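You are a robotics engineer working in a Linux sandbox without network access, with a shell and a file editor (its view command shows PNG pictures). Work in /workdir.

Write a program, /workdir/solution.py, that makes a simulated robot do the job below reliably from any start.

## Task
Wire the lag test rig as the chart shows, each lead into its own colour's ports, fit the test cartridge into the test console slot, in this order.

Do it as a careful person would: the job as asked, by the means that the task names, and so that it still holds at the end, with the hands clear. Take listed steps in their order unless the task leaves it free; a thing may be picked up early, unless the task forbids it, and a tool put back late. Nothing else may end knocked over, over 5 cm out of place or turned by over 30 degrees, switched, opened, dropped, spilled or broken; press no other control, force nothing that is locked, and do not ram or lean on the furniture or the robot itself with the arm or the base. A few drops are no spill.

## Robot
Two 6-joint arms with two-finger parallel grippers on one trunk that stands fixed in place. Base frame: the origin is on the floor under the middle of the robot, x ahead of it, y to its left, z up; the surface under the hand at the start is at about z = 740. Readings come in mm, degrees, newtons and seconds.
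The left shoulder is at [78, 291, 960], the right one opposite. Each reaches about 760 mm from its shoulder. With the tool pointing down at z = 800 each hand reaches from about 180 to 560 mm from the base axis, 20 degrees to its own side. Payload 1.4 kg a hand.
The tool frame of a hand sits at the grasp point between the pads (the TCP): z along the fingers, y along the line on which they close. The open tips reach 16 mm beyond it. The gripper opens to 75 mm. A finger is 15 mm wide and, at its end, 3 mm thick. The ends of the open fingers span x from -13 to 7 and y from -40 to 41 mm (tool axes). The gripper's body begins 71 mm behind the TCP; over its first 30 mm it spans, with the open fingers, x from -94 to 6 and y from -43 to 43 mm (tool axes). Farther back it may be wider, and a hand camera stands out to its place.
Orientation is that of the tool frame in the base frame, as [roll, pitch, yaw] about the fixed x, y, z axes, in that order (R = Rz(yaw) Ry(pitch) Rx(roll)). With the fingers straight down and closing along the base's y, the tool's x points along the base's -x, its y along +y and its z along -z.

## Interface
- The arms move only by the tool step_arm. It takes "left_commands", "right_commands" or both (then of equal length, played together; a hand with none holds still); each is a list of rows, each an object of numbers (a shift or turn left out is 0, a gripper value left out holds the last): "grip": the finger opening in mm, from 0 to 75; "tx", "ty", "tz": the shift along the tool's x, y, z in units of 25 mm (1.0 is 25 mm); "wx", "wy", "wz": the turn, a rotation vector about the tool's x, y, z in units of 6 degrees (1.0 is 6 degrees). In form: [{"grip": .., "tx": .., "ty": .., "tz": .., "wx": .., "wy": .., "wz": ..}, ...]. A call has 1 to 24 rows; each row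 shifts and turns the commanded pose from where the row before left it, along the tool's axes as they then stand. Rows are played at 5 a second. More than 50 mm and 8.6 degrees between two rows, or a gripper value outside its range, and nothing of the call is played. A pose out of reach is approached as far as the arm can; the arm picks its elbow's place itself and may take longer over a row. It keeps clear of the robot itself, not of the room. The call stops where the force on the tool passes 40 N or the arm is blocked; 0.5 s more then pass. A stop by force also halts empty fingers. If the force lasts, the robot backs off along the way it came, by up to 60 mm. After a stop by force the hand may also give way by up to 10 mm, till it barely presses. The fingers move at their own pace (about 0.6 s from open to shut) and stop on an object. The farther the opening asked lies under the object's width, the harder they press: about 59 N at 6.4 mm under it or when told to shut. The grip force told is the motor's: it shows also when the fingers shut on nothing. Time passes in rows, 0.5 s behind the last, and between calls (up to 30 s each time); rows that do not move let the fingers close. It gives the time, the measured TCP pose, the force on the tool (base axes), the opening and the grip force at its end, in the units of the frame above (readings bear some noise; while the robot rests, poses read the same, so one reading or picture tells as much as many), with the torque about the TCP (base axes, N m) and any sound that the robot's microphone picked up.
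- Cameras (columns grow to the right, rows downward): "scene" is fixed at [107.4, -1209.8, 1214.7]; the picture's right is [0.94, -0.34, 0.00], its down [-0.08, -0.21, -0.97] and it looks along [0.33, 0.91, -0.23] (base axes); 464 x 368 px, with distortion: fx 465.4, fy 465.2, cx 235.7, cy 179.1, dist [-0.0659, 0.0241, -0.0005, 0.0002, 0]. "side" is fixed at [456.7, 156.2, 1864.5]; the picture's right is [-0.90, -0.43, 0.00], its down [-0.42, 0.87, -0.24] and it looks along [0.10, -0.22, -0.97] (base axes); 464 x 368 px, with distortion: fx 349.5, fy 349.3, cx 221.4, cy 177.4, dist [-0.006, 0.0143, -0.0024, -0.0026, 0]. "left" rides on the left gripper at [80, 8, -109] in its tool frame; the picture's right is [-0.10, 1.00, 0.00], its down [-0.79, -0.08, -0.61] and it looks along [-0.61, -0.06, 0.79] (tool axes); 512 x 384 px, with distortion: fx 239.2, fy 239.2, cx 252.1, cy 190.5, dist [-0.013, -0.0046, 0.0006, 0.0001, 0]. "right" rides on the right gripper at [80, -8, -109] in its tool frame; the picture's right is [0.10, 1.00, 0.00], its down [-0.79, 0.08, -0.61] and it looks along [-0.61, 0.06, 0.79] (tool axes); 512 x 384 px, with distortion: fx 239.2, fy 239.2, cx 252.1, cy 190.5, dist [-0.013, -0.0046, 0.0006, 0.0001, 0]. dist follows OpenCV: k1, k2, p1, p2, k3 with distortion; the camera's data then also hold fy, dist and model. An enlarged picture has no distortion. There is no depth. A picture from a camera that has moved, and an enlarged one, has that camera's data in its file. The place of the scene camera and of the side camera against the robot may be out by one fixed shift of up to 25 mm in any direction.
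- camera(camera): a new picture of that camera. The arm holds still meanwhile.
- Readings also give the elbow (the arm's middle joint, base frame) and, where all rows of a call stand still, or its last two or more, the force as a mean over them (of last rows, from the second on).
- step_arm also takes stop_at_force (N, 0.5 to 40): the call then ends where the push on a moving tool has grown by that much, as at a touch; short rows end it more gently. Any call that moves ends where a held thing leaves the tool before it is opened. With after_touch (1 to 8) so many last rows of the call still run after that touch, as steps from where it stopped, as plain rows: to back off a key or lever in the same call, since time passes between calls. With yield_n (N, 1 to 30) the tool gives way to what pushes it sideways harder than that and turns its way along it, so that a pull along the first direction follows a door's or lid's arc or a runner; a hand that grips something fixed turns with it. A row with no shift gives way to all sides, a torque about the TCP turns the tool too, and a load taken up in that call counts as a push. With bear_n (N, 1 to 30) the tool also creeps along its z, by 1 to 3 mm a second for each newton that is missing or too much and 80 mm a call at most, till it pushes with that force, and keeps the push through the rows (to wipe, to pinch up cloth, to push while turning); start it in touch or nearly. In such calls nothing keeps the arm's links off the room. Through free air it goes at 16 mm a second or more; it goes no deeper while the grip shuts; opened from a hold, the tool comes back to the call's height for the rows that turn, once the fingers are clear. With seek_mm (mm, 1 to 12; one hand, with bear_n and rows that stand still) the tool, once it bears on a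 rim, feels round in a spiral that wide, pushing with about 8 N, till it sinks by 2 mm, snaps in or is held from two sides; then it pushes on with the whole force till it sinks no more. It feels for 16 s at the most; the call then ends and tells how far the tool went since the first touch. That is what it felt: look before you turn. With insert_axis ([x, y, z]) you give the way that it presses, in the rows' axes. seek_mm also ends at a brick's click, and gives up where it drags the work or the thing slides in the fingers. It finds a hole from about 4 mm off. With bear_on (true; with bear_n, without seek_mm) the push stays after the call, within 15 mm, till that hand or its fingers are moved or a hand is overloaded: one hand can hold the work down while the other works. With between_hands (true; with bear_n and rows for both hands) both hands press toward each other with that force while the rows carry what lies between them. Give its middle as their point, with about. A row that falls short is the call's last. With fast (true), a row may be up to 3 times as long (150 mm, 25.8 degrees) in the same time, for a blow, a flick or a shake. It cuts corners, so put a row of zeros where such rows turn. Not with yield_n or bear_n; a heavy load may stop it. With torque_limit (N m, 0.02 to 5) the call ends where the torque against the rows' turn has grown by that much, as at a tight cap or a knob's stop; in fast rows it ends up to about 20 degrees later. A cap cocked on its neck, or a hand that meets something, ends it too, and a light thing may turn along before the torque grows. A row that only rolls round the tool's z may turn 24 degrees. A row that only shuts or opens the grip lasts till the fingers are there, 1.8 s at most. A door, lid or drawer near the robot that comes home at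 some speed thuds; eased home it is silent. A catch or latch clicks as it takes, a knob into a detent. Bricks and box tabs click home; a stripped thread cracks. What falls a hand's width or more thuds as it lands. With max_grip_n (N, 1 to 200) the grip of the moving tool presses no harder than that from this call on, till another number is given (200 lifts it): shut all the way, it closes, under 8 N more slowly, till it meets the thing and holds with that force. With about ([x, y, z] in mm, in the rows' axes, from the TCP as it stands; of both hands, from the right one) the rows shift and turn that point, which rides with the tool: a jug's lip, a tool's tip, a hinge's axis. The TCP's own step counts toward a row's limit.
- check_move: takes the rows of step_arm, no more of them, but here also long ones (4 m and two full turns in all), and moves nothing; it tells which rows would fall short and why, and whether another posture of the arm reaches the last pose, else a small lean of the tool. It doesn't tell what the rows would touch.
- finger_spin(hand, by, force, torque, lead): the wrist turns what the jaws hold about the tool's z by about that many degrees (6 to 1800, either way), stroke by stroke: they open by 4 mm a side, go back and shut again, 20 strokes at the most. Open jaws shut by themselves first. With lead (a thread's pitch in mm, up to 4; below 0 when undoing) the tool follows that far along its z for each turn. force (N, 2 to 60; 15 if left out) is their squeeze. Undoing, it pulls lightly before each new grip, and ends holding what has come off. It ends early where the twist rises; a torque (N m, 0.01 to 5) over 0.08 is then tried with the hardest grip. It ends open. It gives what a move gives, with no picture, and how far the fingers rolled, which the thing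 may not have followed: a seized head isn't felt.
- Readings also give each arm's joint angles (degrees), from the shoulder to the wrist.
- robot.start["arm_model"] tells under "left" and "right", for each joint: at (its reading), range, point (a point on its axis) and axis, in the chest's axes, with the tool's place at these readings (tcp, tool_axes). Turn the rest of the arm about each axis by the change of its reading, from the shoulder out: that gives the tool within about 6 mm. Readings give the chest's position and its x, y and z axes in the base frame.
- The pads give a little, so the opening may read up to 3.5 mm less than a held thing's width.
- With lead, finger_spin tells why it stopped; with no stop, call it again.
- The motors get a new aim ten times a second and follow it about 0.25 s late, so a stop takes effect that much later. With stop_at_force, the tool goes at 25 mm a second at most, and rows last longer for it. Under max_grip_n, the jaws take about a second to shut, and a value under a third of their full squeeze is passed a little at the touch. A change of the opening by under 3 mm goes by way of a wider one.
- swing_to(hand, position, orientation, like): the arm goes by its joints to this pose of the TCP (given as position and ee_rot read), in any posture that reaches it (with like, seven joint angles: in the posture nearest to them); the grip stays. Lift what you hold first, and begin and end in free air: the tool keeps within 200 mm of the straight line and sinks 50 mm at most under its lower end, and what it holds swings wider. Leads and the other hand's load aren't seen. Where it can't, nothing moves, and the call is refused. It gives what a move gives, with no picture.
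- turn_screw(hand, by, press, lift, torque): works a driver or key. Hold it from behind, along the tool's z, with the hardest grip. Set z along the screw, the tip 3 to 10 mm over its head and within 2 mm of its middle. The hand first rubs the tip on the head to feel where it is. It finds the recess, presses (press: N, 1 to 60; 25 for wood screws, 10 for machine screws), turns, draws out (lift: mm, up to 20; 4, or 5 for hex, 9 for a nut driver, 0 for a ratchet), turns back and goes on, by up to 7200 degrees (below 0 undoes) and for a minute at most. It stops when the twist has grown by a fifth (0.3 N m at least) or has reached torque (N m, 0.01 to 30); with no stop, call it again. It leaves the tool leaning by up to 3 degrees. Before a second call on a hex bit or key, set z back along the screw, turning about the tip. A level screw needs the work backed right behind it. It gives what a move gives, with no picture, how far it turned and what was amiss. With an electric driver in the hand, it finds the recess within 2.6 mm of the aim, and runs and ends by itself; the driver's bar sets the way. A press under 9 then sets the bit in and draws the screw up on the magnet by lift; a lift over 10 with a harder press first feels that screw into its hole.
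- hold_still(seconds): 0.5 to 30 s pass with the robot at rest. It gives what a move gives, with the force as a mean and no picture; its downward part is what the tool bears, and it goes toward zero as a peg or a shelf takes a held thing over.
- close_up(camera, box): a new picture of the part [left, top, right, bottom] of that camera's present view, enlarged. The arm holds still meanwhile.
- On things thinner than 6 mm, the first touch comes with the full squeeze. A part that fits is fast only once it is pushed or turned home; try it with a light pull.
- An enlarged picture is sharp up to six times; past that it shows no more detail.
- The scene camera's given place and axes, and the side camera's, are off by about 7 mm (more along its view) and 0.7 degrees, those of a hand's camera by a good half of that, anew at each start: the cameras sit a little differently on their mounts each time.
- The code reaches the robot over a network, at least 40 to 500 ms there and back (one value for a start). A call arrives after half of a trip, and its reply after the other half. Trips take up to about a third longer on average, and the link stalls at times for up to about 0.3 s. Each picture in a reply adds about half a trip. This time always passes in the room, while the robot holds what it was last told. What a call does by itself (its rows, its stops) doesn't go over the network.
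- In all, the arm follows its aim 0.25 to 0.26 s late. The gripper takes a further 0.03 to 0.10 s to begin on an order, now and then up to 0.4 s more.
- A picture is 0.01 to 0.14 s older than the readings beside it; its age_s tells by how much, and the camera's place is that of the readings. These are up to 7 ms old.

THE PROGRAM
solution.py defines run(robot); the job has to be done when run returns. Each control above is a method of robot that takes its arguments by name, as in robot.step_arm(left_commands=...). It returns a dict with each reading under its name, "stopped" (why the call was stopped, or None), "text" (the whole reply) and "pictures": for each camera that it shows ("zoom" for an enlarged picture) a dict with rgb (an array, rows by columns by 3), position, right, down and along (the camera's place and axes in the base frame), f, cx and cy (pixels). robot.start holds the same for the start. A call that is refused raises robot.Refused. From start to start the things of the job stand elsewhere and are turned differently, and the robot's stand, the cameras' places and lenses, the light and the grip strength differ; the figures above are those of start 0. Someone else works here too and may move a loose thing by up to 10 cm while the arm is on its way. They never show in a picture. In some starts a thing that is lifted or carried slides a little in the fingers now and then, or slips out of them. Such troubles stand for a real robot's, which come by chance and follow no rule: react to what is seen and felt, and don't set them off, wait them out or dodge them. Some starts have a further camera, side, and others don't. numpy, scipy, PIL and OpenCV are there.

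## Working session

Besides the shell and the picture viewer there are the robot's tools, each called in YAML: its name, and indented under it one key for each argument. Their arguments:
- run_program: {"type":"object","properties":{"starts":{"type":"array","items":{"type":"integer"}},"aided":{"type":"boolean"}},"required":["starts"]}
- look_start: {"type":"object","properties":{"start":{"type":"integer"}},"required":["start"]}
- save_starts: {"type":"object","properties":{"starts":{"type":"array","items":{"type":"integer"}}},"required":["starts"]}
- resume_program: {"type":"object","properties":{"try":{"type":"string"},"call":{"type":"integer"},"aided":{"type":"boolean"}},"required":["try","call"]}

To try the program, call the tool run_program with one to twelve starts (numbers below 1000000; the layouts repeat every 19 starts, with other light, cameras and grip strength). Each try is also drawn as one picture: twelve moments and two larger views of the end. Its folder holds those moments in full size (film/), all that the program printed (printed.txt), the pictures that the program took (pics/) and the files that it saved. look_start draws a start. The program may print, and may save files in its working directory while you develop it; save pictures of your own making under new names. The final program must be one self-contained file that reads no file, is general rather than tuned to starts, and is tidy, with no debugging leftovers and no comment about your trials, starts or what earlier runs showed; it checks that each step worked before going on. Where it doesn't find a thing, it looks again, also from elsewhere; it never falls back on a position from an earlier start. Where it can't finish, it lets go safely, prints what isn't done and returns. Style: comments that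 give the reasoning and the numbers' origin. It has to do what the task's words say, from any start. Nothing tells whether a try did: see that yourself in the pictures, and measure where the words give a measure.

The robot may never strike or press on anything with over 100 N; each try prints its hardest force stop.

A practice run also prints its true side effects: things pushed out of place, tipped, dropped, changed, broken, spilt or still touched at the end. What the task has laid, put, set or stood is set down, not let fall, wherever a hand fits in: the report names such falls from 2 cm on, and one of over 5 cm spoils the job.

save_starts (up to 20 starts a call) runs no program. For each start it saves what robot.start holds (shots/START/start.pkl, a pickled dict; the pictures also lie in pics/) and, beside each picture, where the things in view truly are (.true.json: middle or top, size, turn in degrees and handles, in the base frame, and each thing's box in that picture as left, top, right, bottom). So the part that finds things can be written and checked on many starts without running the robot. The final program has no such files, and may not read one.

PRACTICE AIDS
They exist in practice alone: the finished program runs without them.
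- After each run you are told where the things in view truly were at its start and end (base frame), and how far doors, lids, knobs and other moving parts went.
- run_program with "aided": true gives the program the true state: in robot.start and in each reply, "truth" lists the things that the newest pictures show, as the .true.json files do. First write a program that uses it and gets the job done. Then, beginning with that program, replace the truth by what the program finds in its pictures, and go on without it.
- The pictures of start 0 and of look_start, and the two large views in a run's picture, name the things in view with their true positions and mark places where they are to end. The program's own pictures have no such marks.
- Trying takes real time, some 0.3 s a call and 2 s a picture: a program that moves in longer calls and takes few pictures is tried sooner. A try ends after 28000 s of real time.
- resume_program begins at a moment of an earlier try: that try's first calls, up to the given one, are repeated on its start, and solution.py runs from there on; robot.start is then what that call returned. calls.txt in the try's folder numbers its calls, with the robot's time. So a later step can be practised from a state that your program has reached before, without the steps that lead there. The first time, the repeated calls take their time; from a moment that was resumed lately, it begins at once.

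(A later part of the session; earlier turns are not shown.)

```bash
cd /workdir; python3 dev/pk.py 3 1 039_40027:303-309 039_40029:316-319; cat src/b_arm.py
```

```text
# --------------------------------------------------------------------------------------- an arm
JOINTS = [0, 1, 3, 4, 5, 6]                     # the third of the seven listed joints is a dummy
# Identified from the gap between commanded and read angles, in free air and pressing on the bench.
STIFFNESS = np.radians([80, 80, 80, 10, 10, 10])            # N m per degree
FRICTION = np.array([0.35, 1.3, 0.9, 0.65, 0.6, 0.6])       # degrees of lag before a joint moves
DAMPING = np.array([0, 0, 0, 0.15, 0.15, 0.15])             # s by which the wrist trails the rest
# Identified by comparing the readings with camera poses from pictures: behind the motor each
# joint has some play (degrees) and gives elastically (degrees per N m).
PLAY = np.array([0.14, 0, 0, 0, 0.2, 0.05])
GIVE = np.array([0.06, 0.035, 0.02, 0.2, 0.2, 0.5])
# At rest a joint sticks, and then jumps. The smallest steps come from a kick of one row: the step
# is KICK_GAIN times what the kick has over KICK, at least LEAST_STEP, give or take STEP_SCATTER.
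KICK = np.array([1.0, 2.4, 1.65, 1.35, 1.15, 1.15])
KICK_GAIN = np.array([0.6, 0.5, 0.75, 0.52, 0.53, 0.55])
LEAST_STEP = np.array([0.1, 0.18, 0.3, 0.2, 0.17, 0.2])
STEP_SCATTER = np.array([0.12, 0.15, 0.25, 0.12, 0.12, 0.2])
MOST_BIAS = np.array([1.0, 1.5, 2, 4, 4, 1])                # degrees; about 4 N at the fingers
ROW_TIME = 0.2
# A finger as convex pieces, by their corners: tool x, distance out from the pad's face, tool z.
# First the pad and the rounded tip behind it, which are exact; then the rest, which is generous.
FINGER = [[(5.2, 0, 13.8), (-5.7, 0, 13.8), (-27.1, 0, -10.8), (5.2, 1, 13.8), (5.2, 4, -20.8)],
          [(5.2, 1.65, 14.75), (5.2, 2.35, 14.65), (5.2, 3.1, 13.6), (5.2, 9.3, -20.8),
           (5.2, 1, 13.8), (5.2, 1, -20.8)],
          [(6, 0, -20), (6, 9.3, -20), (-27, 0, -10), (-27, 8, -10), (6, 0, -71), (6, 25, -52),
           (6, 25, -71), (-94, 0, -52), (-94, 25, -52), (-94, 25, -71)]]
HAND = [box_corners((-94, -48, -101), (6, 48, -68)), box_corners((-90, -40, -190), (35, 40, -101)),
        box_corners((64, -24, -125), (96, 24, -93))]        # gripper, wrist, camera


def finger_pieces(gap, pieces=FINGER):
    """Corner points (tool frame) of the convex pieces of both fingers at that opening."""
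    return [(np.array(piece) + gap / 2 * Y) * [1, side, 1] for side in (-1, 1) for piece in pieces]


def hand_clearance(points, gap):
    """How far each point (tool frame) lies outside the fingers, the gripper and its camera."""
    solids = finger_pieces(gap, [FINGER[0] + FINGER[1] + [(-27.1, 6, -10.8), (-5.7, 3, 13.8)], FINGER[2]])
    planes = [ConvexHull(solid).equations for solid in solids + HAND]
    return np.min([(points @ faces[:, :3].T + faces[:, 3]).max(1) for faces in planes], 0)


class Arm:
    """Kinematics and joint-space control of one arm. Poses are true ones unless called read."""

    def __init__(self, robot, side):
        self.robot, self.side, self.sign = robot, side, 1 if side == "left" else -1
        model = robot.start["arm_model"][side]
        self.chest = chest = np.round(robot.start["chest position"])
        self.zero = np.array(model["at"])[JOINTS]
        self.points = np.array(model["point"])[JOINTS] + chest
        self.axes = unit(np.array(model["axis"])[JOINTS])
        self.tcp = np.array(model["tcp"]) + chest
        self.tool = orthonormal(np.array(model["tool_axes"]).T)
        self.low, self.high = (np.array(model["range"])[JOINTS] + [2, -2]).T
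        self.low[2] = 18.0                      # the elbow is straight at 14 and is stopped at 16
        first = robot.start["pictures"][side]
        self.mount = self.tool.T @ (first["position"] - self.tcp)
        self.mount_axes = self.tool.T @ camera_axes(first)
        # Calibrated errors: joint zeros (6), camera shift (3), camera turn (3), and the error of
        # the TCP in the start pose (3), which is only some mm however wrong the joint zeros are.
        self.errors = np.zeros(15)
        self.start_levers = self.jacobian(self.zero)[:3]
        self.lag = np.array([-FRICTION, FRICTION])          # when last moving down, and up
        self.bias = np.zeros(6)                 # the lead that a steady load needs, such as a cable's
        self.kick = np.array([KICK, KICK])
        self.command = (self.tcp.copy(), self.tool.copy())
        self.q = self.q_command = self.zero.copy()
        self.way = np.zeros(6)                  # from -1 to 1: on which side the play is taken up
        self.heard, self.in_step, self.squeezing = "", True, False
        self.take(robot.start)

    def forward(self, q):
        """TCP, tool axes, and each joint's axis and a point on it, at the joint angles q."""
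        turn, shift, axes, points = np.eye(3), np.zeros(3), [], []
        for axis, point, angle in zip(self.axes, self.points, q - self.zero):
            axes.append(turn @ axis)
            points.append(turn @ point + shift)
            step = rot(axis * angle)
            shift, turn = shift + turn @ (point - step @ point), turn @ step
        return turn @ self.tcp + shift, turn @ self.tool, np.array(axes), np.array(points)

    def jacobian(self, q, point=np.zeros(3)):
        """Shift of a tool point (mm) and turn of the tool (degrees) per degree of each joint."""
        p, r, axes, points = self.forward(q)
        return np.vstack([np.radians(np.cross(axes, p + r @ point - points)).T, axes.T])

    def inverse(self, p, r, q):
        """Joint angles near q for that pose, or None if it is out of reach."""
        for _ in range(40):
            now, axes = self.forward(q)[:2]
            miss = np.r_[p - now, rotvec(r @ axes.T)]
            if abs(miss).max() < 0.01:
                return q
            j = self.jacobian(q)
            step = np.linalg.solve(j.T @ j + 1e-4 * np.eye(6), j.T @ miss)
            q = np.clip(q + step / max(1, abs(step).max() / 20), self.low - 3, self.high + 6)
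        return None

    def weight_torque(self, q):
        """What the motors need to carry the arm; rough link masses (kg) are good enough."""
        p, r, axes, at = self.forward(q)
        masses = [(1.5, (at[1] + at[2]) / 2), (1.0, (at[2] + at[3]) / 2), (0.45, at[4]),
                  (0.4, at[5]), (0.7, p + r @ [-40, 0, -80])]
        torque = np.zeros(6)
        for n, (mass, centre) in enumerate(masses, 2):
            torque[:n] += (np.cross(centre - at[:n], mass * 9.81e-3 * Z) * axes[:n]).sum(1)
        return torque

    def misreading(self, torque):
        """True minus read joint angles under those motor torques."""
        return self.errors[:6] - PLAY * np.tanh(torque / 0.2) - GIVE * torque

    @property
    def base_shift(self):
        return self.errors[12:] - self.start_levers @ self.errors[:6]

    @property
    def at_rest(self):
        """The command under which the arm stays where it is and presses on nothing."""
        return self.q + self.bias

    @property
    def bend(self):
        """Degrees by which the wrist falls short of its command: 1.2 for each newton on the fingers."""
        return norm((self.q_command - self.q)[3:5])

    def motor_torque(self, q):
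        lead = self.q_command - q
        pressing = lead - np.clip(lead, -1.3 * FRICTION, 1.3 * FRICTION)
        return self.weight_torque(q) + STIFFNESS * (FRICTION * self.way + pressing)

    def pose(self, loaded=True):
        torque = self.motor_torque(self.q) if loaded else self.weight_torque(self.q)
        p, r = self.forward(self.q + self.misreading(torque))[:2]
        return p + self.base_shift, r

    def where(self, point):
        p, r = self.pose()
        return p + r @ point

    def reaches(self, p, r, leeway=0):
        """Whether that pose is well inside the joints' ranges and clear of the robot's own body.

        Near the stretch the hand strays from its readings by a centimetre, the sooner the more the
        wrist misreads. With the elbow folded to 157 degrees the wrist meets the shoulder. The robot
        holds all of the hand off to x = 170 below the chest, and to x = 112 before the shoulders.
        """
        x, _, z = (p + np.vstack(HAND) @ r.T).T
        q = self.angles_for(p, r, np.array([0, 30, 95, 40, 90, 0.0]))
        return (q is not None and 38 + 2.2 * abs(self.errors[3]) - leeway < q[2] < 153
                and np.all((q > self.low + 6) & (q < self.high - 6))
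                and np.all(x > np.where(z < self.chest[2] - 85, 178, 128)))

    def angles_for(self, p, r, near=None):
        """The readings at which the hand truly has that pose, or None if out of reach."""
        q = self.inverse(p - self.base_shift, r, self.q if near is None else near)
        if q is None:
            return None
        q = q - self.misreading(self.weight_torque(q))
        return q if np.all((q > self.low) & (q < self.high)) else None

    def take(self, reply):
        self.reply = reply
        # The angles are rounded to 0.1 degrees, which is 0.9 mm at the hand; its position is finer.
        q = np.array(reply[self.side + "_joint angles"])[JOINTS]
        levers = self.jacobian(q)[:3]
        miss = reply[self.side + "_position"] - self.forward(q)[0]
        q = q + levers.T @ np.linalg.solve(levers @ levers.T + 20 * np.eye(3), miss)
        moved, lead = (q - self.q) * (abs(q - self.q) > 0.06), self.q_command - q
        driven = abs(lead) > np.where(moved, 0.6, 1.5) * FRICTION
        self.q, self.way = q, np.where(driven, np.sign(lead), np.clip(self.way + moved / 0.12, -1, 1))
        self.heard += str(reply.get("heard", ""))
        self.gap = reply[self.side + "_finger_gap"]
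        self.force = np.array(reply[self.side + "_wrist_force"])  # DEV

    def play(self, commands, grip=None, rest=2):
        """Command these joint angles, one a row, then let the slow wrist come to rest."""
        rows, (p, r) = [], self.command
        for q in commands:
            goal, axes = self.forward(np.clip(q, self.low - 1, self.high + 1))[:2]
            shift, turn = goal - p, rotvec(r.T @ axes)
            parts = int(max(norm(shift) / 48, norm(turn) / 8.3)) + 1    # a row's limits
            for _ in range(parts):
                values = np.r_[r.T @ shift / 25, turn / 6] / parts
                rows.append(dict(zip(("tx", "ty", "tz", "wx", "wy", "wz"), map(float, values))))
                r = r @ rot(turn / parts)
            p, self.q_command = goal, np.clip(q, self.low - 1, self.high + 1)
        rows += [{"tx": 0.0} for _ in range(rest)]
        if grip is not None:
            rows[0]["grip"], self.squeezing = float(grip), grip == 0
        self.command = (p, r)
        for first in range(0, len(rows), 24):
            self.take(self.robot.step_arm(**{self.side + "_commands": rows[first:first + 24]}))
            if self.reply["stopped"] or "out of reach" in self.reply["text"]:
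                log("STOP", [l for l in self.reply["text"].split("\n") if not l.startswith(("left_", "right_", "chest"))])  # DEV
                # Either changes the robot's commanded pose; all that is known is that it is near the hand.
                lead = 0 if self.reply["stopped"] else np.clip(self.q_command - self.q, -FRICTION, FRICTION)
                self.q_command, self.bias, self.in_step = self.q + lead, np.zeros(6), False
                self.command = self.forward(self.q_command)[:2]
                raise Failed(f"{self.side} arm: {self.reply['stopped'] or 'the robot holds the hand off'}")

    def get_in_step(self):
        """In free air, find the commanded pose again: going to and fro, friction cancels out."""
        step, lags = np.where(self.q - self.low > self.high - self.q, -1.0, 1.0), []
        step[1] = -1.0                          # the shoulder goes up first
        start, self.in_step = self.q_command, True
        for sizes in ((2, 4, 5), (3, 1, 0)):
            self.play([start + size * step for size in sizes], rest=3)
            lags.append(self.q_command - self.q)
        self.q_command, self.bias = start - np.mean(lags, 0), np.zeros(6)
        log("resync", self.q_command - start)  # DEV
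        self.command = self.forward(self.q_command)[:2]

    def grip(self, opening):
        self.play([], grip=opening, rest=2)

    def pressing(self, point, force, ahead=0.0, eagerness=0.7):
        """The command under which a tool point presses with that force and is about to follow it.

        The wrist is eight times softer than the arm, so a command straight ahead would press askew.
        """
        levers = self.jacobian(self.q, point)
        rates = np.linalg.solve(levers.T @ levers + 0.01 * np.eye(6), levers[:3].T @ unit(force))
        friction = np.where(rates > 0, self.lag[1], self.lag[0]) * ramp(abs(rates), 0, 0.02)
        load = np.degrees(levers[:3].T @ force) / 1000 / STIFFNESS
        return self.at_rest + ahead * rates + eagerness * friction * [1, 1, 1, 0, 0, 0] + load

    def ease_to(self, command, then=(), rest=1):
        """Change the command by at most 2.5 degrees a row, so that the force changes gently."""
        count = int(abs(command - self.q_command).max() / 2.5) + 2
        self.play(list(np.linspace(self.q_command, command, count)[1:]) + list(then), rest=rest)

    def follow(self, path, grip=None, rest=2):
        """Move the joints along path, leading each by its friction in the way that it goes."""
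        commands, before = [], self.q
        lead = np.clip(self.q_command - self.at_rest, *self.lag)
        for q in path:
            step = q - before
            wanted = np.where(step > 0, self.lag[1], self.lag[0])
            lead = np.where(abs(step) > 0.02, wanted, 0.8 * lead)
            commands.append(q + self.bias + lead + DAMPING * step / ROW_TIME)
            before = q
        start = self.q
        self.play(commands + [path[-1] + self.bias + lead], grip, rest - 1)
        # What is left of the lead beyond friction is borne by a load.
        lead, slack = self.q_command - self.q, FRICTION + DAMPING * abs(step)
        self.bias = np.clip(np.clip(self.bias * [0.8, 0.8, 0.8, 0.3, 0.3, 0.3], lead - slack, lead + slack),
                            -MOST_BIAS, MOST_BIAS)
        # A joint that has just slid to rest in free air shows its present friction.
        slid = ((self.q - start) * np.sign(step) > 0.15) & (abs(step) > 0.02)
        seen = np.clip((lead - self.bias) * np.sign(step), 0.3 * FRICTION, 1.5 * FRICTION)
        for joint in np.flatnonzero(slid):
            way = int(step[joint] > 0)
            self.lag[way, joint] += 0.5 * (seen[joint] * np.sign(step[joint]) - self.lag[way, joint])

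    def move(self, *poses, grip=None, step=30.0, rest=2, insist=True):
        """Go through the poses (position, axes) in straight lines, by step mm a row.

        What is out of reach on the way is left out, and so is the end unless it is insisted on.
        """
        (p, r), q, path = self.pose(loaded=False), self.q, []
        for goal, axes in poses:
            turn = rotvec(axes @ r.T)
            parts = int(max(norm(goal - p) / step, norm(turn) / 6)) + 1
            for share in np.arange(1, parts + 1) / parts:
                found = self.angles_for(p + share * (goal - p), rot(share * turn) @ r, q)
                end = insist and share == 1 and goal is poses[-1][0]
                if found is not None and (end or found[2] > 24):
                    q = found
                    path.append(q)
                elif end:
                    raise Failed(f"the {self.side} hand cannot reach {np.round(goal)}")
            p, r = goal, axes
        self.follow(path or [q], grip, rest)

    def shift(self, *offsets, **options):
        """Go to these offsets from here. Straight up or down, no sideways joint stirs."""
        p, r = self.pose(loaded=False)
        self.move(*((p + offset, r) for offset in offsets), **options)

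    def nudge(self, step):
        """A small step of the joints: by kicks if it is tiny, learning how hard they must be."""
        start, way = self.q, (step > 0).astype(int)
        if abs(step).max() > 1.5:
            return self.follow([start + step / 2, start + step])
        kick = np.sign(step) * (self.kick[way, range(6)] + abs(step) / KICK_GAIN)
        self.play([self.at_rest + kick, self.at_rest + step], rest=0)
        short = step - (self.q - start)
        # A shortfall well over the scatter means a load; the rest is put down to the kick.
        load = short - np.clip(short, -2 * STEP_SCATTER, 2 * STEP_SCATTER)
        self.bias = np.clip(self.bias + load, -MOST_BIAS, MOST_BIAS)
        short = (short - load) * np.sign(step)
        self.kick[way, range(6)] = np.clip(self.kick[way, range(6)] + 0.6 * short / KICK_GAIN,
                                           0.6 * KICK, 1.7 * KICK)
        log("   nudge", step, self.q - start, self.bias, lvl=2)  # DEV

    def settle(self, point, target, axes, tolerance, weights, tries, per_degree=0.25):
        """Nudge till the readings put a tool point on target; weights say which misses matter.

        Every joint that moves adds scatter, so the set of joints that promises most is used.
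        """
        for left in range(tries, -1, -1):
            p, r = self.pose()
            miss = np.r_[weights @ (target - p - r @ point), per_degree * rotvec(axes @ r.T)]
            log("  settle", miss[:3], miss[3:] / per_degree, lvl=2)  # DEV
            if norm(miss[:3]) < tolerance and norm(miss[3:]) < 0.6 or not left:
                return norm(miss[:3])
            levers = self.jacobian(self.q, point)
            levers, options = np.vstack([weights @ levers[:3], per_degree * levers[3:]]), []
            for used in np.array(list(itertools.product((0, 1), repeat=6)))[1:]:
                step = np.linalg.lstsq(levers * used, miss, rcond=1e-6)[0]
                step = used * np.sign(step) * np.maximum(abs(step), LEAST_STEP)
                scatter = levers * (used * STEP_SCATTER + 0.1 * abs(step))
                options.append((norm(miss - levers @ step) ** 2 + (scatter ** 2).sum(), list(step)))
            self.nudge(np.array(min(options)[1]))
```

View /workdir/tmp/a.png

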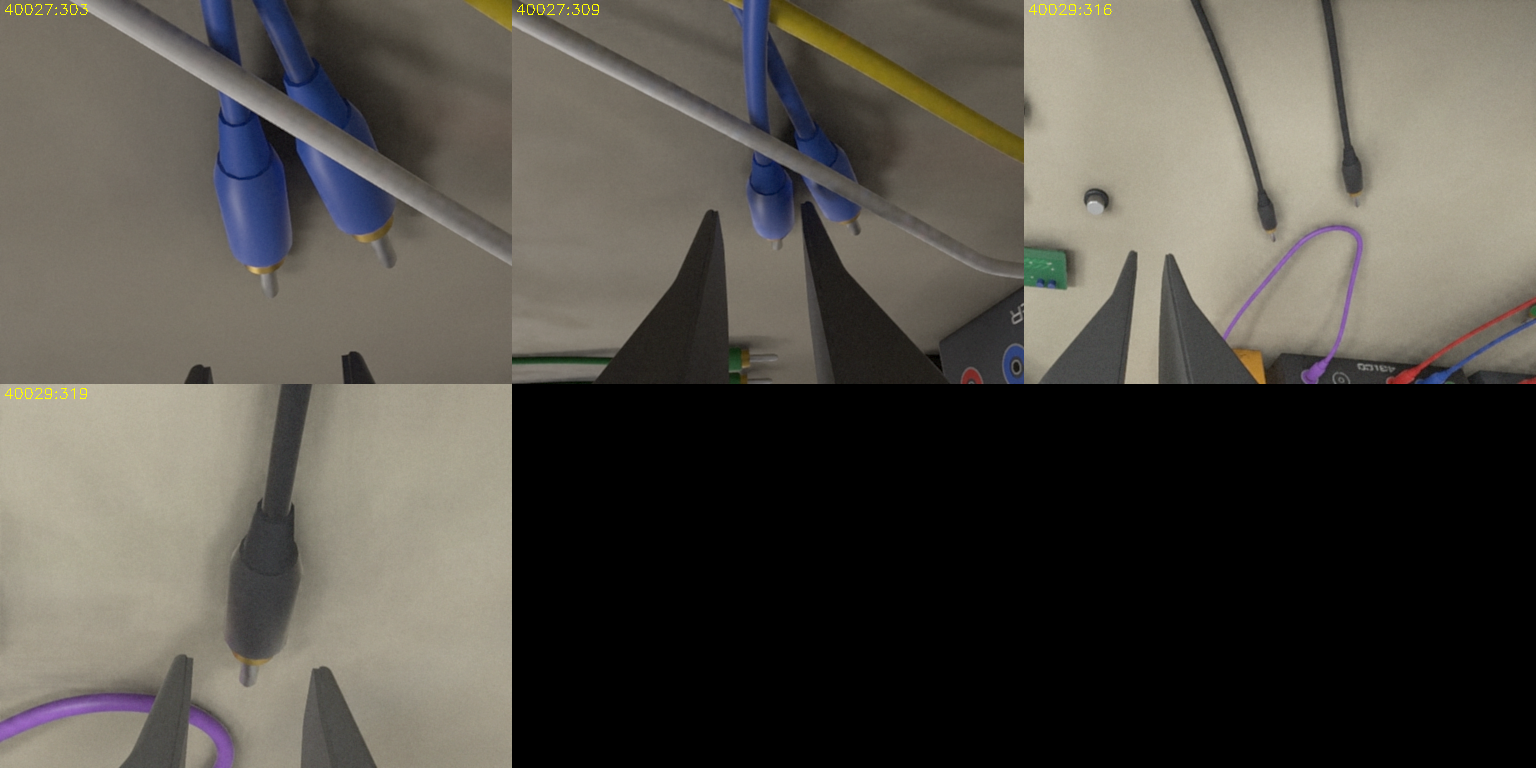

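```bash
cd /workdir; ls runs | tail -14; grep -n -B12 -A14 "STOP" runs/039_start40029/log.txt | head -80; grep -n -B14 -A14 "STOP" runs/039_start40027/log.txt | head -80
```

```text
037_start30017
038_start30003
039_start40015
039_start40016
039_start40018
039_start40019
039_start40021
039_start40023
039_start40024
039_start40025
039_start40027
039_start40029
039_start40030
039_start40032
471-[316]   plug black [-204.57 -643.52    5.48] [27.13 -3.24] 2.24 0.74
472-[316]   plug black [-218.1  -639.47    8.19] [36.67  0.67] 0.61 0.44
473-[316] PORT 10
474-[316] PLUG black right [-242.47 -600.22    6.24] [34.24 -2.02] cost 0.98 False 24 19.6 None
475-[319] hover [2.09 1.37 1.74] 0.54 0.78 160
476-[319]   settle [ 1.92  1.21 -0.  ] [-0.02 -0.23  0.51]
477-[320]    nudge [ 0.   -0.    0.   -0.77 -0.73  0.  ] [-0.11  0.08  0.1  -1.36 -0.5   0.03] [ 0.01 -0.06 -0.2   0.35  0.   -0.12]
478-[320]   settle [-0.57  1.26 -0.19] [-0.74  0.82  0.3 ]
479-[321]    nudge [ 0.   -0.    0.    0.34  0.    0.95] [-0.    0.02  0.02  0.41  0.1   1.  ] [ 0.01 -0.06 -0.2   0.35  0.   -0.12]
480-[321]   settle [ 0.36  0.12 -0.08] [-0.93  0.18  1.07]
481-[322] short [-2.69  0.34  4.76]
482-[323] down [-2.76  0.59  4.36]
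483:[324] STOP ['t: 508.7', "right joints allow a turn about the tool's z of: [140.0, -110.0]", 'stops so far: 1, the hardest at 40 N', 'stopped in row 1 (right hand): the force on the tool passed its limit at 40 N (the readings are from after the stop); the commanded pose is now the measured one']
484-[324] FAILED next_plug right arm: stopped in row 1 (right hand): the force on the tool passed its limit at 40 N (the readings are from after the stop); the commanded pose is now the measured one
485-[326] CKPT
486-[329] resync [ 0.09 -0.02  0.14 -0.01  0.22 -0.06]
487-[335]   align [-5.96 -5.96] 0.0 0.0
488-[335]   align [0.85 4.24] 0.39 22.61
489-[335]   align [ 1.76 -2.2 ] 0.56 44.89
490-[335]   plug black [-203.77 -642.93    6.72] [28.5  -2.37] 2.27 0.76
491-[335]   plug black [-244.62 -600.65    7.67] [32.85 -2.28] 2.13 0.65
492-[335]   plug black [-242.52 -598.98    7.25] [34.48 -3.23] 2.1 0.7
493-[335]   plug black [-242.43 -598.92    7.22] [34.48 -3.33] 2.03 0.68
494-[335]   plug black [-242.44 -599.35    7.13] [32.6  -1.99] 1.64 0.64
495-[335] PORT 10
496-[335] PLUG black right [-244.62 -600.65    7.67] [32.85 -2.28] cost 1.21 False 40 19.6 None
497-[338] hover [ 3.5   1.03 -1.76] 1.32 0.76 172
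473-[300]   plug blue [ -50.08 -221.27    5.82] [-0.1  -0.06] 0.06 0.01
474-[300] PORT 8
475-[300] PLUG blue left [-115.81 -177.17    7.64] [-73.37  -0.43] cost 3.21 True 31 19.6 4.0
476-[303] hover [-1.58 -0.06  2.11] 0.37 0.88 163
477-[304]   settle [-1.2  0.1  0. ] [ 0.02  0.1  -0.06]
478-[305]    nudge [ 0.   -0.    0.    0.    0.78  1.18] [ 0.15 -0.07  0.01 -0.01  0.88  1.3 ] [ 0.    0.13 -0.33 -0.    0.    0.  ]
479-[305]   settle [ 0.29 -0.64  0.06] [-0.67 -0.28 -1.36]
480-[306] down [-1.27 -0.84  1.73]
481-[309] strayed 0.5 0.9
482-[309]   settle [ 0.3   2.47 -0.  ] [-0.31 -0.56 -0.21]
483-[310]    nudge [ 0.   -0.    0.   -0.5   0.   -0.59] [ 0.15  0.02  0.06 -0.54  0.09 -0.58] [ 0.    0.43 -0.21 -0.25  0.    0.  ]
484-[310]   settle [ 0.43 -0.19  0.02] [-0.39  0.16  0.14]
485-[311] short [ 0.1   2.56 10.34]
486-[312] down [1.21 3.24 9.68]
487:[313] STOP ['t: 537.3', "left joints allow a turn about the tool's z of: [50.0, -190.0]", 'stops so far: 1, the hardest at 40 N', 'stopped in row 2 (left hand): the force on the tool passed its limit at 40 N (the readings are from after the stop); the commanded pose is now the measured one']
488-[313] FAILED next_plug left arm: stopped in row 2 (left hand): the force on the tool passed its limit at 40 N (the readings are from after the stop); the commanded pose is now the measured one
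489-[316] CKPT
490-[319] resync [-0.11  0.32  0.16  0.06 -0.08 -0.15]
491-[325]   align [ 0.29 -0.29] 0.67 91.12
492-[325]   align [2.42 0.65] 0.64 113.03
493-[325]   align [-1.71  0.  ] 0.64 140.91
494-[325]   plug blue [-122.72 -180.1     8.87] [-80.54  -3.46] 2.43 0.84
495-[325]   plug blue [ -91.28 -161.29    7.33] [-44.38   2.23] 2.08 0.74
496-[325]   plug blue [ -90.79 -160.95    6.62] [-38.64  -4.55] 1.97 0.68
497-[325]   plug blue [ -91.33 -161.28    7.39] [-44.36   2.19] 2.05 0.75
498-[325]   plug blue [-126.18 -135.7    12.24] [90.01  1.44] 1.45 0.49
499-[325]   plug blue [-124.91 -121.44    3.14] [102.33  -3.32] 1.36 0.44
500-[325]   plug blue [-102.34 -165.63    4.26] [-52.44  -1.66] 0.38 0.33
501-[325] PORT 8
```

```bash
cd /workdir; grep -h -A3 " short " runs/03[4-9]_*/log.txt | head -150; cat src/r_fit.py
```

```text
[203] short [1.86 0.91 3.22]
[204] down [1.79 0.85 1.63]
[205] pressed [ 1.38 -1.21  1.16]
[208] closed 4.4
--
[393] short [ 4.29 -1.8   3.01]
[394] down [ 4.01 -1.5   0.77]
[395] pressed [ 4.13 -1.36  0.6 ]
[398] closed 1.9
--
[535] short [ 2.68 -0.86  5.26]
[536] down [-0.51 -0.26 -0.91]
[539] strayed 1.5 0.78
[539]   settle [ 0.71 -0.97  0.  ] [-0.39  0.5  -0.23]
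--
[541] short [ 1.46 -0.42  3.96]
[542] down [ 1.89 -1.08  2.09]
[543] closed 10.0
[543] lift [-1.02 13.38  0.  ] 45.26
--
[651] short [-0.84 -0.28  3.41]
[652] down [-0.97 -0.12  3.4 ]
[653] pressed [-1.09 -0.36  2.53]
[656] closed 1.5
--
[435] short [-0.3  -0.5   3.49]
[436] down [-0.41 -1.48 -0.03]
[439] strayed -0.5 0.92
[439]   settle [-0.64  1.08  0.  ] [-0.36 -0.31 -0.13]
--
[212] short [-1.79  0.02  3.4 ]
[213] down [-1.88  1.19  2.69]
[214] closed 10.0
[214] lift [0. 0. 0.] 44.11
--
[406] short [-2.38 -2.39  3.73]
[407] down [-2.32 -1.66  3.37]
[408] pressed [-3.13  0.59  3.34]
[411] closed 1.6
--
[525] short [ 0.85 -1.65  3.24]
[526] down [0.04 0.49 0.24]
[529] strayed 0.0 0.89
[529]   settle [ 0.65 -1.68  0.  ] [ 0.16  0.17 -0.26]
--
[556] short [-0.25 -1.63  3.26]
[557] down [ 0.01 -0.17 -0.12]
[560] strayed 0.0 0.96
[560]   settle [-0.59  0.96  0.  ] [ 0.14 -0.26  0.23]
--
[657] short [-0.28  2.72  7.64]
[658] down [-0.98  2.89  5.65]
[659] pressed [2.11 1.45 4.67]
[662] closed 0.0
--
[679] short [ 2.56 -0.78  3.86]
[680] down [1.55 0.5  2.98]
[681] pressed [ 0.29 -1.9   3.33]
[684] closed 1.9
--
[576] short [2.52 0.38 3.55]
[577] down [1.27 0.67 0.96]
[578] closed 10.1
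[578] lift [0. 0. 0.] 46.2
--
[126] short [-0.38 -0.63  3.65]
[127] down [-0.38 -0.56  3.68]
[128] pressed [-1.    0.06  2.87]
[131] closed 3.7
--
[231] short [-1.37  0.11  4.19]
[232] down [-1.39  0.44  4.03]
[233] closed 9.9
[233] lift [0. 0. 0.] 43.37
--
[251] short [-1.99  0.19  3.14]
[252] down [-1.89 -0.21  3.05]
[253] closed 9.9
[253] lift [0. 0. 0.] 43.65
--
[279] short [ 0.55 -0.3   3.22]
[280] down [ 0.33 -0.15  2.95]
[281] closed 9.9
[281] lift [0. 0. 0.] 44.87
--
[580] short [0.31 0.49 3.05]
[581] down [0.18 0.67 2.92]
[582] pressed [0.14 0.52 2.39]
[585] closed 1.5
--
[220] short [ 2.7  -1.89  4.31]
[221] down [ 0.57 -0.57  0.48]
[224] strayed 0.0 0.71
[224]   settle [-0.62  1.6  -0.  ] [0.21 0.42 0.06]
--
[398] short [2.44 2.32 3.84]
[399] down [1.38 2.37 1.87]
[400] closed 9.9
[400] lift [0. 0. 0.] 46.2
--
[532] short [ 3.03 -1.7   3.98]
[533] down [ 1.5  -0.87  0.41]
[536] strayed -8.0 0.92
[536]   settle [ -0.55 -10.48   0.  ] [-0.42  0.22 -0.01]
--
[541] short [ 4.   -2.06  3.88]
[542] down [ 4.3  -2.49  2.87]
[543] closed 9.9
[543] lift [-5.62 10.6   0.  ] 46.48
--
[599] short [-2.03  1.11  3.49]
[600] down [-2.27  0.63  3.46]
[601] closed 9.9
[601] lift [-5.37 -2.68  0.  ] 43.46
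--
[184] short [-0.03 -2.39  3.39]
[185] down [ 0.15 -0.77 -0.81]
[188] strayed -0.5 0.72
[188]   settle [-0.84 -0.95 -0.  ] [ 0.04  0.33 -0.  ]
--
[420] short [ 0.69 -0.44  3.69]
[421] down [ 1.73 -0.58  1.6 ]
[422] closed 10.1
[422] lift [ -4.29 -12.71   0.  ] 47.46
--
[183] short [0.81 0.46 3.34]
[184] down [ 0.57 -0.3   2.99]
[185] pressed [0.47 0.7  2.48]
[188] closed 1.9
--
[367] short [ 0.79 -1.92  5.94]
[368] down [-0.41  0.05 -3.33]
[371] strayed 1.0 0.66
[371]   settle [-0.65  5.25 -0.  ] [-0.45  0.23  0.1 ]
--
[577] short [2.2  0.62 3.28]
[578] down [2.26 0.59 3.2 ]
[579] pressed [2.15 0.27 2.49]
[582] closed 2.0
--
[629] short [-0.8  -0.4   3.61]
[630] down [-0.52  0.56  3.47]
[631] pressed [-0.84 -0.57  2.66]
[634] closed 0.0
--
[468] short [-0.83 -1.47  5.31]
[469] down [ 1.22 -2.02  1.75]
[470] closed 0.0
[470] FAILED next_plug the fingers have shut beside the green lead, or on more than it
--
# ------------------------------------------------------------------------- fitting the cartridge
PAD_MIDDLE = np.array([-7.0, 0, 0])             # tool frame; it is put at CARRY_AT on the cartridge
CARRY_AT = (HEIGHT - 12) * Z


def carried(values):
    """Foot and axes, in the tool frame, of a cartridge that is that far off the intended hold."""
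    axes = hand_axes(0).T @ rot(values[3:])
    return PAD_MIDDLE + hand_axes(0).T @ values[:3] - axes @ CARRY_AT, axes


def carried_in(picture, values):
    foot, axes = carried(values)
    return picture.from_tool(foot), picture.tool @ axes


class Fitting:
    """The cartridge's way into the slot. The console is the leftmost casing: this is the left arm's work."""

    def __init__(self, place):
        self.place, self.rig, self.arm = place, place.rig, place.left
        self.hold = np.zeros(6)
        self.in_slot = self.home = False

    def pose_for(self, foot, axes):
        point, own = carried(self.hold)
        return putting(point, foot, axes @ own.T)

    def foot(self):
        return self.arm.where(carried(self.hold)[0])

    def see_standing(self):
        """With the hand over it, measure where the cartridge stands; returns whether it does."""
        place = self.place
        picture = place.zoom(self.arm, place.cartridge[:3] + 45 * Z, 2.5)
        fit = Fit([(picture, picture.clear(1))], standing, cartridge_outline, place.cartridge, [4, 4, 1, 4], 4)
        log("standing", fit.values - place.cartridge, fit.share())  # DEV
        # Against the dark floor only half of its outline shows; that will do if it is right where expected.
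        stands = fit.share() > 0.42 + 0.13 * ramp(norm(fit.values - place.cartridge), 2, 5)
        if stands:
            place.cartridge = fit.values
        return stands

    def go_over(self):
        place = self.place
        place.cartridge[3] = (place.cartridge[3] + 120) % 180 - 120     # both faces are alike
        origin, axes = standing(None, place.cartridge)
        place.travel(self.arm, self.pose_for(origin + 45 * Z, axes), grip=50)
        return self.see_standing()

    def see_hold(self, reach=4):
        picture = self.place.zoom(self.arm, self.arm.where(carried(self.hold)[0] + [25, 0, -15]), 3)
        picture.gap = THICKNESS
        view = [(picture, picture.clear(0.5))]
        fit = Fit(view, carried_in, cartridge_outline, self.hold, [3, 0.4, 1, 0.3, 0.3, 0.3], reach)
        if fit.share() < 0.6:                   # the light is poor, or it has slid or turned in the fingers
            slid = max((Fit(view, carried_in, cartridge_outline, self.hold + [x, 0, z, 0, 0, 0],
                            [3, 0.4, 3, 0.5, 3, 0.5], 4) for x in (-6, 0, 6) for z in (-6, 0)), key=Fit.share)
            fit = slid if slid.share() > fit.share() + 0.15 else fit
        log("carried", fit.values, fit.share(), fit.doubt)  # DEV
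        if fit.share() < 0.3 or not self.place.has_cartridge(self.arm):
            raise Failed("the cartridge does not show between the fingers")
        self.hold = fit.values
        return picture

    def take(self):
        place, arm = self.place, self.arm
        if place.has_cartridge(arm):            # after a failure: it may have slid in the fingers unseen
            self.set_down(place.cartridge)
        self.hold = np.zeros(6)
        if place.cartridge is None or not self.go_over():
            place.find_cartridge()
            if not self.go_over():
                raise Failed("the cartridge no longer shows where it stood")
        origin, axes = standing(None, place.cartridge)
        arm.move(self.pose_for(origin + 32 * Z, axes), self.pose_for(origin, axes), step=8, rest=3)
        arm.settle(PAD_MIDDLE, origin + CARRY_AT, axes @ hand_axes(0), 1.0, np.diag([0.3, 1, 0.2]) @ axes.T, 3)
        arm.play([], grip=THICKNESS + 6, rest=1)
        arm.grip(0)
        p, r = arm.pose()
        self.hold = np.r_[hand_axes(0) @ ((origin + CARRY_AT - p) @ r - PAD_MIDDLE),
                          rotvec(hand_axes(0) @ r.T @ axes)] * [1, 0, 1, 0, 1, 0]
        log("took", arm.gap, self.hold)  # DEV
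        if not place.has_cartridge(arm):
            raise Failed("the fingers have not got the cartridge")
        arm.shift(25 * Z, step=8)
        self.see_hold()

    def find_spot(self, plugs):
        """Where the leads of these plugs won't sweep the cartridge over as they are wired: on bare
        bench in the near left corner, or None if it is best off where it stands."""
        place, rig = self.place, self.rig
        # A loose lead reaches 200 mm behind its plugs. It swings sideways, and a little back, as they are turned.
        leads = np.array([plug[:3] - back * level(plug[3]) for plug in plugs for back in range(-30, 201, 10)]
                         + [rig.port(0) - 100 * X])
        swept = np.linspace(leads, leads - np.outer(rig.local(leads)[:, 1] + 110, [0.15, 1, 0]), 25).reshape(-1, 3)
        corner = rig.world([-270, 0, 0])
        place.face(self.arm, corner, 330)
        picture = place.zoom(self.arm, corner, 1.5)
        points = rig.world(grid(0 * X, X, np.arange(-344.0, -150, 2), Y, np.arange(-150.0, 92, 2)))
        bench = colour_maps(rig.balanced(picture), picture.focal[0] / 330)["bench"] * picture.clear(2)
        bench = np.pad(picture.sample(picture.project(points[1:-1, 1:-1]), bench) > 0.5, 1)
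        x, y, _ = np.moveaxis(rig.local(points), -1, 0)
        here = place.cartridge[:3] + np.arange(-35, 36)[:, None] * level(place.cartridge[3])
        blocks = place.room(*place.home_pose(0, np.zeros(5), -20), 22, 0) < 2
        options = [(-50 if blocks else plan_distance(here, swept).min(), None)]
        for crosswise in (0, 1):
            bare, clear = (ndimage.minimum_filter1d(distance, int(LENGTH - THICKNESS) // 2, crosswise)
                           for distance in (ndimage.distance_transform_edt(bench, 2), plan_distance(points, swept)))
            merit = np.minimum(clear, 70 - 20 * crosswise) + 1.2 * np.minimum(bare - 28, 0) + (y - x - 280) / 50
            # The hand's camera has to stay clear of the shelf post; crosswise it points right at it.
            merit[(bare < 16) | (x > -230) | (y < -70) | (y > (-16 if crosswise else 62))] = -99
            for row in np.argsort(-merit.max(1)):
                spot = np.r_[points[row, merit[row].argmax()], rig.pose[3] - 90 * crosswise]
                if self.arm.reaches(*self.pose_for(*standing(None, spot))):
                    options.append((merit[row].max(), spot))
                    break
            log("aside", rig.local(spot[:3]), np.array([o[0] for o in options]))  # DEV
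        return max(options, key=lambda option: option[0])[1]

    def stand_aside(self, plugs):
        """Carry the cartridge out of the leads' way, if need be."""
        if self.place.has_cartridge(self.arm):  # it did not get there, so it goes back
            return self.set_down(self.place.cartridge)
        self.place.find_cartridge()
        spot = self.find_spot(plugs)
        if spot is not None:
            self.take()
            self.set_down(spot)

    def set_down(self, spot):
        arm, (origin, axes) = self.arm, standing(None, spot)
        self.place.use(arm)
        over = np.r_[origin[:2], max(self.foot()[2], origin[2] + 25)]
        arm.move(self.pose_for(over, axes), self.pose_for(origin + 20 * Z, axes), step=20)
        self.see_hold()
        for height in (11, 4, -3):              # if it has slid down in the fingers, it lands early
            arm.move(self.pose_for(origin + height * Z, axes), step=3, rest=3)
            if self.foot()[2] > origin[2] + height + 7:
                break
        self.place.cartridge = np.r_[self.foot()[:2], spot[2:]]
        log("stood", self.foot() - origin)  # DEV
        arm.grip(50)
        arm.shift(48 * Z, step=12, rest=3)
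        if not self.see_standing():
            raise Failed("the cartridge does not stand where it was put")

    def off_slot(self):
        """From one picture that shows both: the foot's place from the middle of the slot's mouth."""
        picture = self.see_hold(2)
        foot, axes = carried_in(picture, self.hold)
        view = [(picture, picture.clear(0.7, [foot + CASE @ axes.T]))]
        fit = max((Fit(view, standing, slot_outline, np.r_[self.rig.world(SLOT_AT + x * X), self.rig.pose[3] + 90],
                       [2, 2, 0.5, 0.5], 2.5) for x in (-4, 0, 4)), key=Fit.share)
        log("slot", fit.values[:3] - self.rig.world(SLOT_AT), fit.share(), foot - fit.values[:3] - SLOT_RIM * Z, wrap(heading(axes[:, 0]) - fit.values[3] + 180), self.arm.q)  # DEV
        if fit.share() < 0.45:
            raise Failed("the slot does not show under the cartridge")
        return foot - fit.values[:3] - SLOT_RIM * Z

    def enter(self):
        """Set the foot into the slot. At the edge of reach the hand has to lean, and the cartridge with it."""
        rig, arm, shoulder = self.rig, self.arm, np.eye(6)[1]
        mouth = rig.world(SLOT_AT + SLOT_RIM * Z)
        for lean in np.arange(4, 16.1, 0.5):
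            axes = rig.axes @ rot(-lean * Y) @ rot(-90 * Z)
            if arm.reaches(*self.pose_for(mouth + [4, 0, 8], axes)):
                break
        log("enter", lean)  # DEV
        self.place.use(arm)
        arm.move(self.pose_for(np.r_[self.foot()[:2], mouth[2] + 20], arm.pose()[1] @ carried(self.hold)[1]),
                 self.pose_for(mouth + [-50, 0, 25], axes), step=25, rest=1)
        for _ in range(4):
            arm.move(self.pose_for(mouth + [0, 0, 18], axes), self.pose_for(mouth + [3, 0, 10], axes), step=7, rest=3)
            offset = self.off_slot()
            point, mouth = carried(self.hold)[0], self.foot() - offset
            # The shoulder alone swings it down exactly: 14 mm, and 1.5 degrees more to press with 4 N.
            lever = arm.jacobian(arm.q, point)[:3, 1]
            swing = unit(lever)
            arm.settle(point, mouth + X - 9 * swing, self.pose_for(mouth, axes)[1], 0.8,
                       np.eye(3) - 0.8 * np.outer(swing, swing), 6, 0.5)
            start, lead = arm.at_rest, (FRICTION[1] + 14 / norm(lever) + 1.5) * shoulder
            arm.heard = ""
            arm.play([start + share * lead for share in np.linspace(0.4, 1, 6)], rest=1)
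            for size, depth in ((1.8, 6.0), (3.0, 4.5)):
                # The rim's chamfer takes it from 3 mm off, if a dwindling wiggle overcomes the friction.
                arm.play([start + lead + size * (1 - a / 15) * np.r_[0, 0, 0, np.cos(a), np.sin(a), np.sin(1.5 * a)]
                          for a in range(16)])
                offset = self.off_slot()
                if offset[2] < -depth and abs(offset[0]) < 2.5 and abs(offset[1]) < -0.4 * offset[2]:
                    return self.let_in(lean)
            arm.ease_to(start - 2 * shoulder)
            if offset[2] > 4.5:
                raise Failed("the cartridge lands sooner than it should")
        raise Failed("the cartridge does not enter the slot")

    def let_in(self, lean):
        """Loosen the grip by steps and tip the cartridge upright with the wrist, so that it slides down.

        Tipped while still gripped, a foot that rests on the chamfer would ride up it and out.
        """
        arm, wrist = self.arm, np.eye(6)[3]
        start, angle = arm.at_rest, CARRY_AT[2] * np.radians(lean) / norm(arm.jacobian(arm.q)[:3, 3])
        arm.ease_to(start)
        self.in_slot = True
        for slack, share in ((5, 0.5), (12, 1.0)):
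            arm.grip(THICKNESS + slack)
            self.place.zoom(arm, arm.where(carried(self.hold)[0] + [25, 0, -15]), 3)  # DEV
            arm.play([start - (share * angle + FRICTION) * wrist])
            self.place.zoom(arm, arm.where(carried(self.hold)[0] + [25, 0, -15]), 3)  # DEV
        self.place.let_go(arm)

    def seat(self):
        """How high the cartridge's foot is over the slot's floor, seen from the front."""
        def seated(_, values):
            return slot + values[:3], self.rig.axes @ rot(values[3:]) @ rot(90 * Z)

        place, slot = self.place, self.rig.world(SLOT_AT)
        place.face(self.arm, slot + 23 * Z, 230, tilt=58)
        picture = place.zoom(self.arm, slot + 13 * Z, 2.5)
        self.rig.align(picture, place.plugged)
        fit = max((Fit([(picture, picture.clear(1))], seated, cartridge_outline, [0, 0, z, 0, 0, 0],
                       [0.7, 1, 4, 2, 3, 0.5], 3) for z in (0, 4, 8)), key=Fit.share)
        log("seat", fit.values, fit.share(), fit.doubt)  # DEV
        if fit.share() < 0.5:
            self.in_slot = False
            raise Failed("the cartridge does not show in the slot")
        return fit.values[2]

    def press_home(self):
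        """Press on its top with the shut fingers till it snaps in; before that it stands 1.4 mm higher."""
        arm, before = self.arm, self.seat()
        top = self.rig.world(SLOT_AT + (HEIGHT + before) * Z)
        for pitch in range(15, 60, 3):
            over, axes = putting(FINGERTIP, top + 20 * Z, hand_axes(pitch))
            if arm.reaches(over + 10 * X, axes):
                break
        arm.move((over - 70 * X, axes), (over, axes), grip=1, step=20, rest=3)
        arm.move(putting(FINGERTIP, top, axes), step=5, rest=3)
        for force in (6, 10, 15, 20, 25):
            arm.ease_to(arm.pressing(FINGERTIP, -force * Z, 3, 1), rest=2)
            log("press", pitch, force, arm.where(FINGERTIP) - top, arm.heard, arm.force)  # DEV
            if "snap" in arm.heard and force >= 10:
                break
        arm.ease_to(arm.at_rest)
        arm.shift([-3, 0, 25], [-70, 0, 30], step=12)
        self.home = self.seat() < (2 if "snap" in arm.heard else min(before - 0.9, 1))
        if not self.home:
            raise Failed("the cartridge does not snap in")

    def fit(self):
        if not self.in_slot:
            self.take()
            ckpt(self, None)  # DEV
            self.enter()
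        self.press_home()
```

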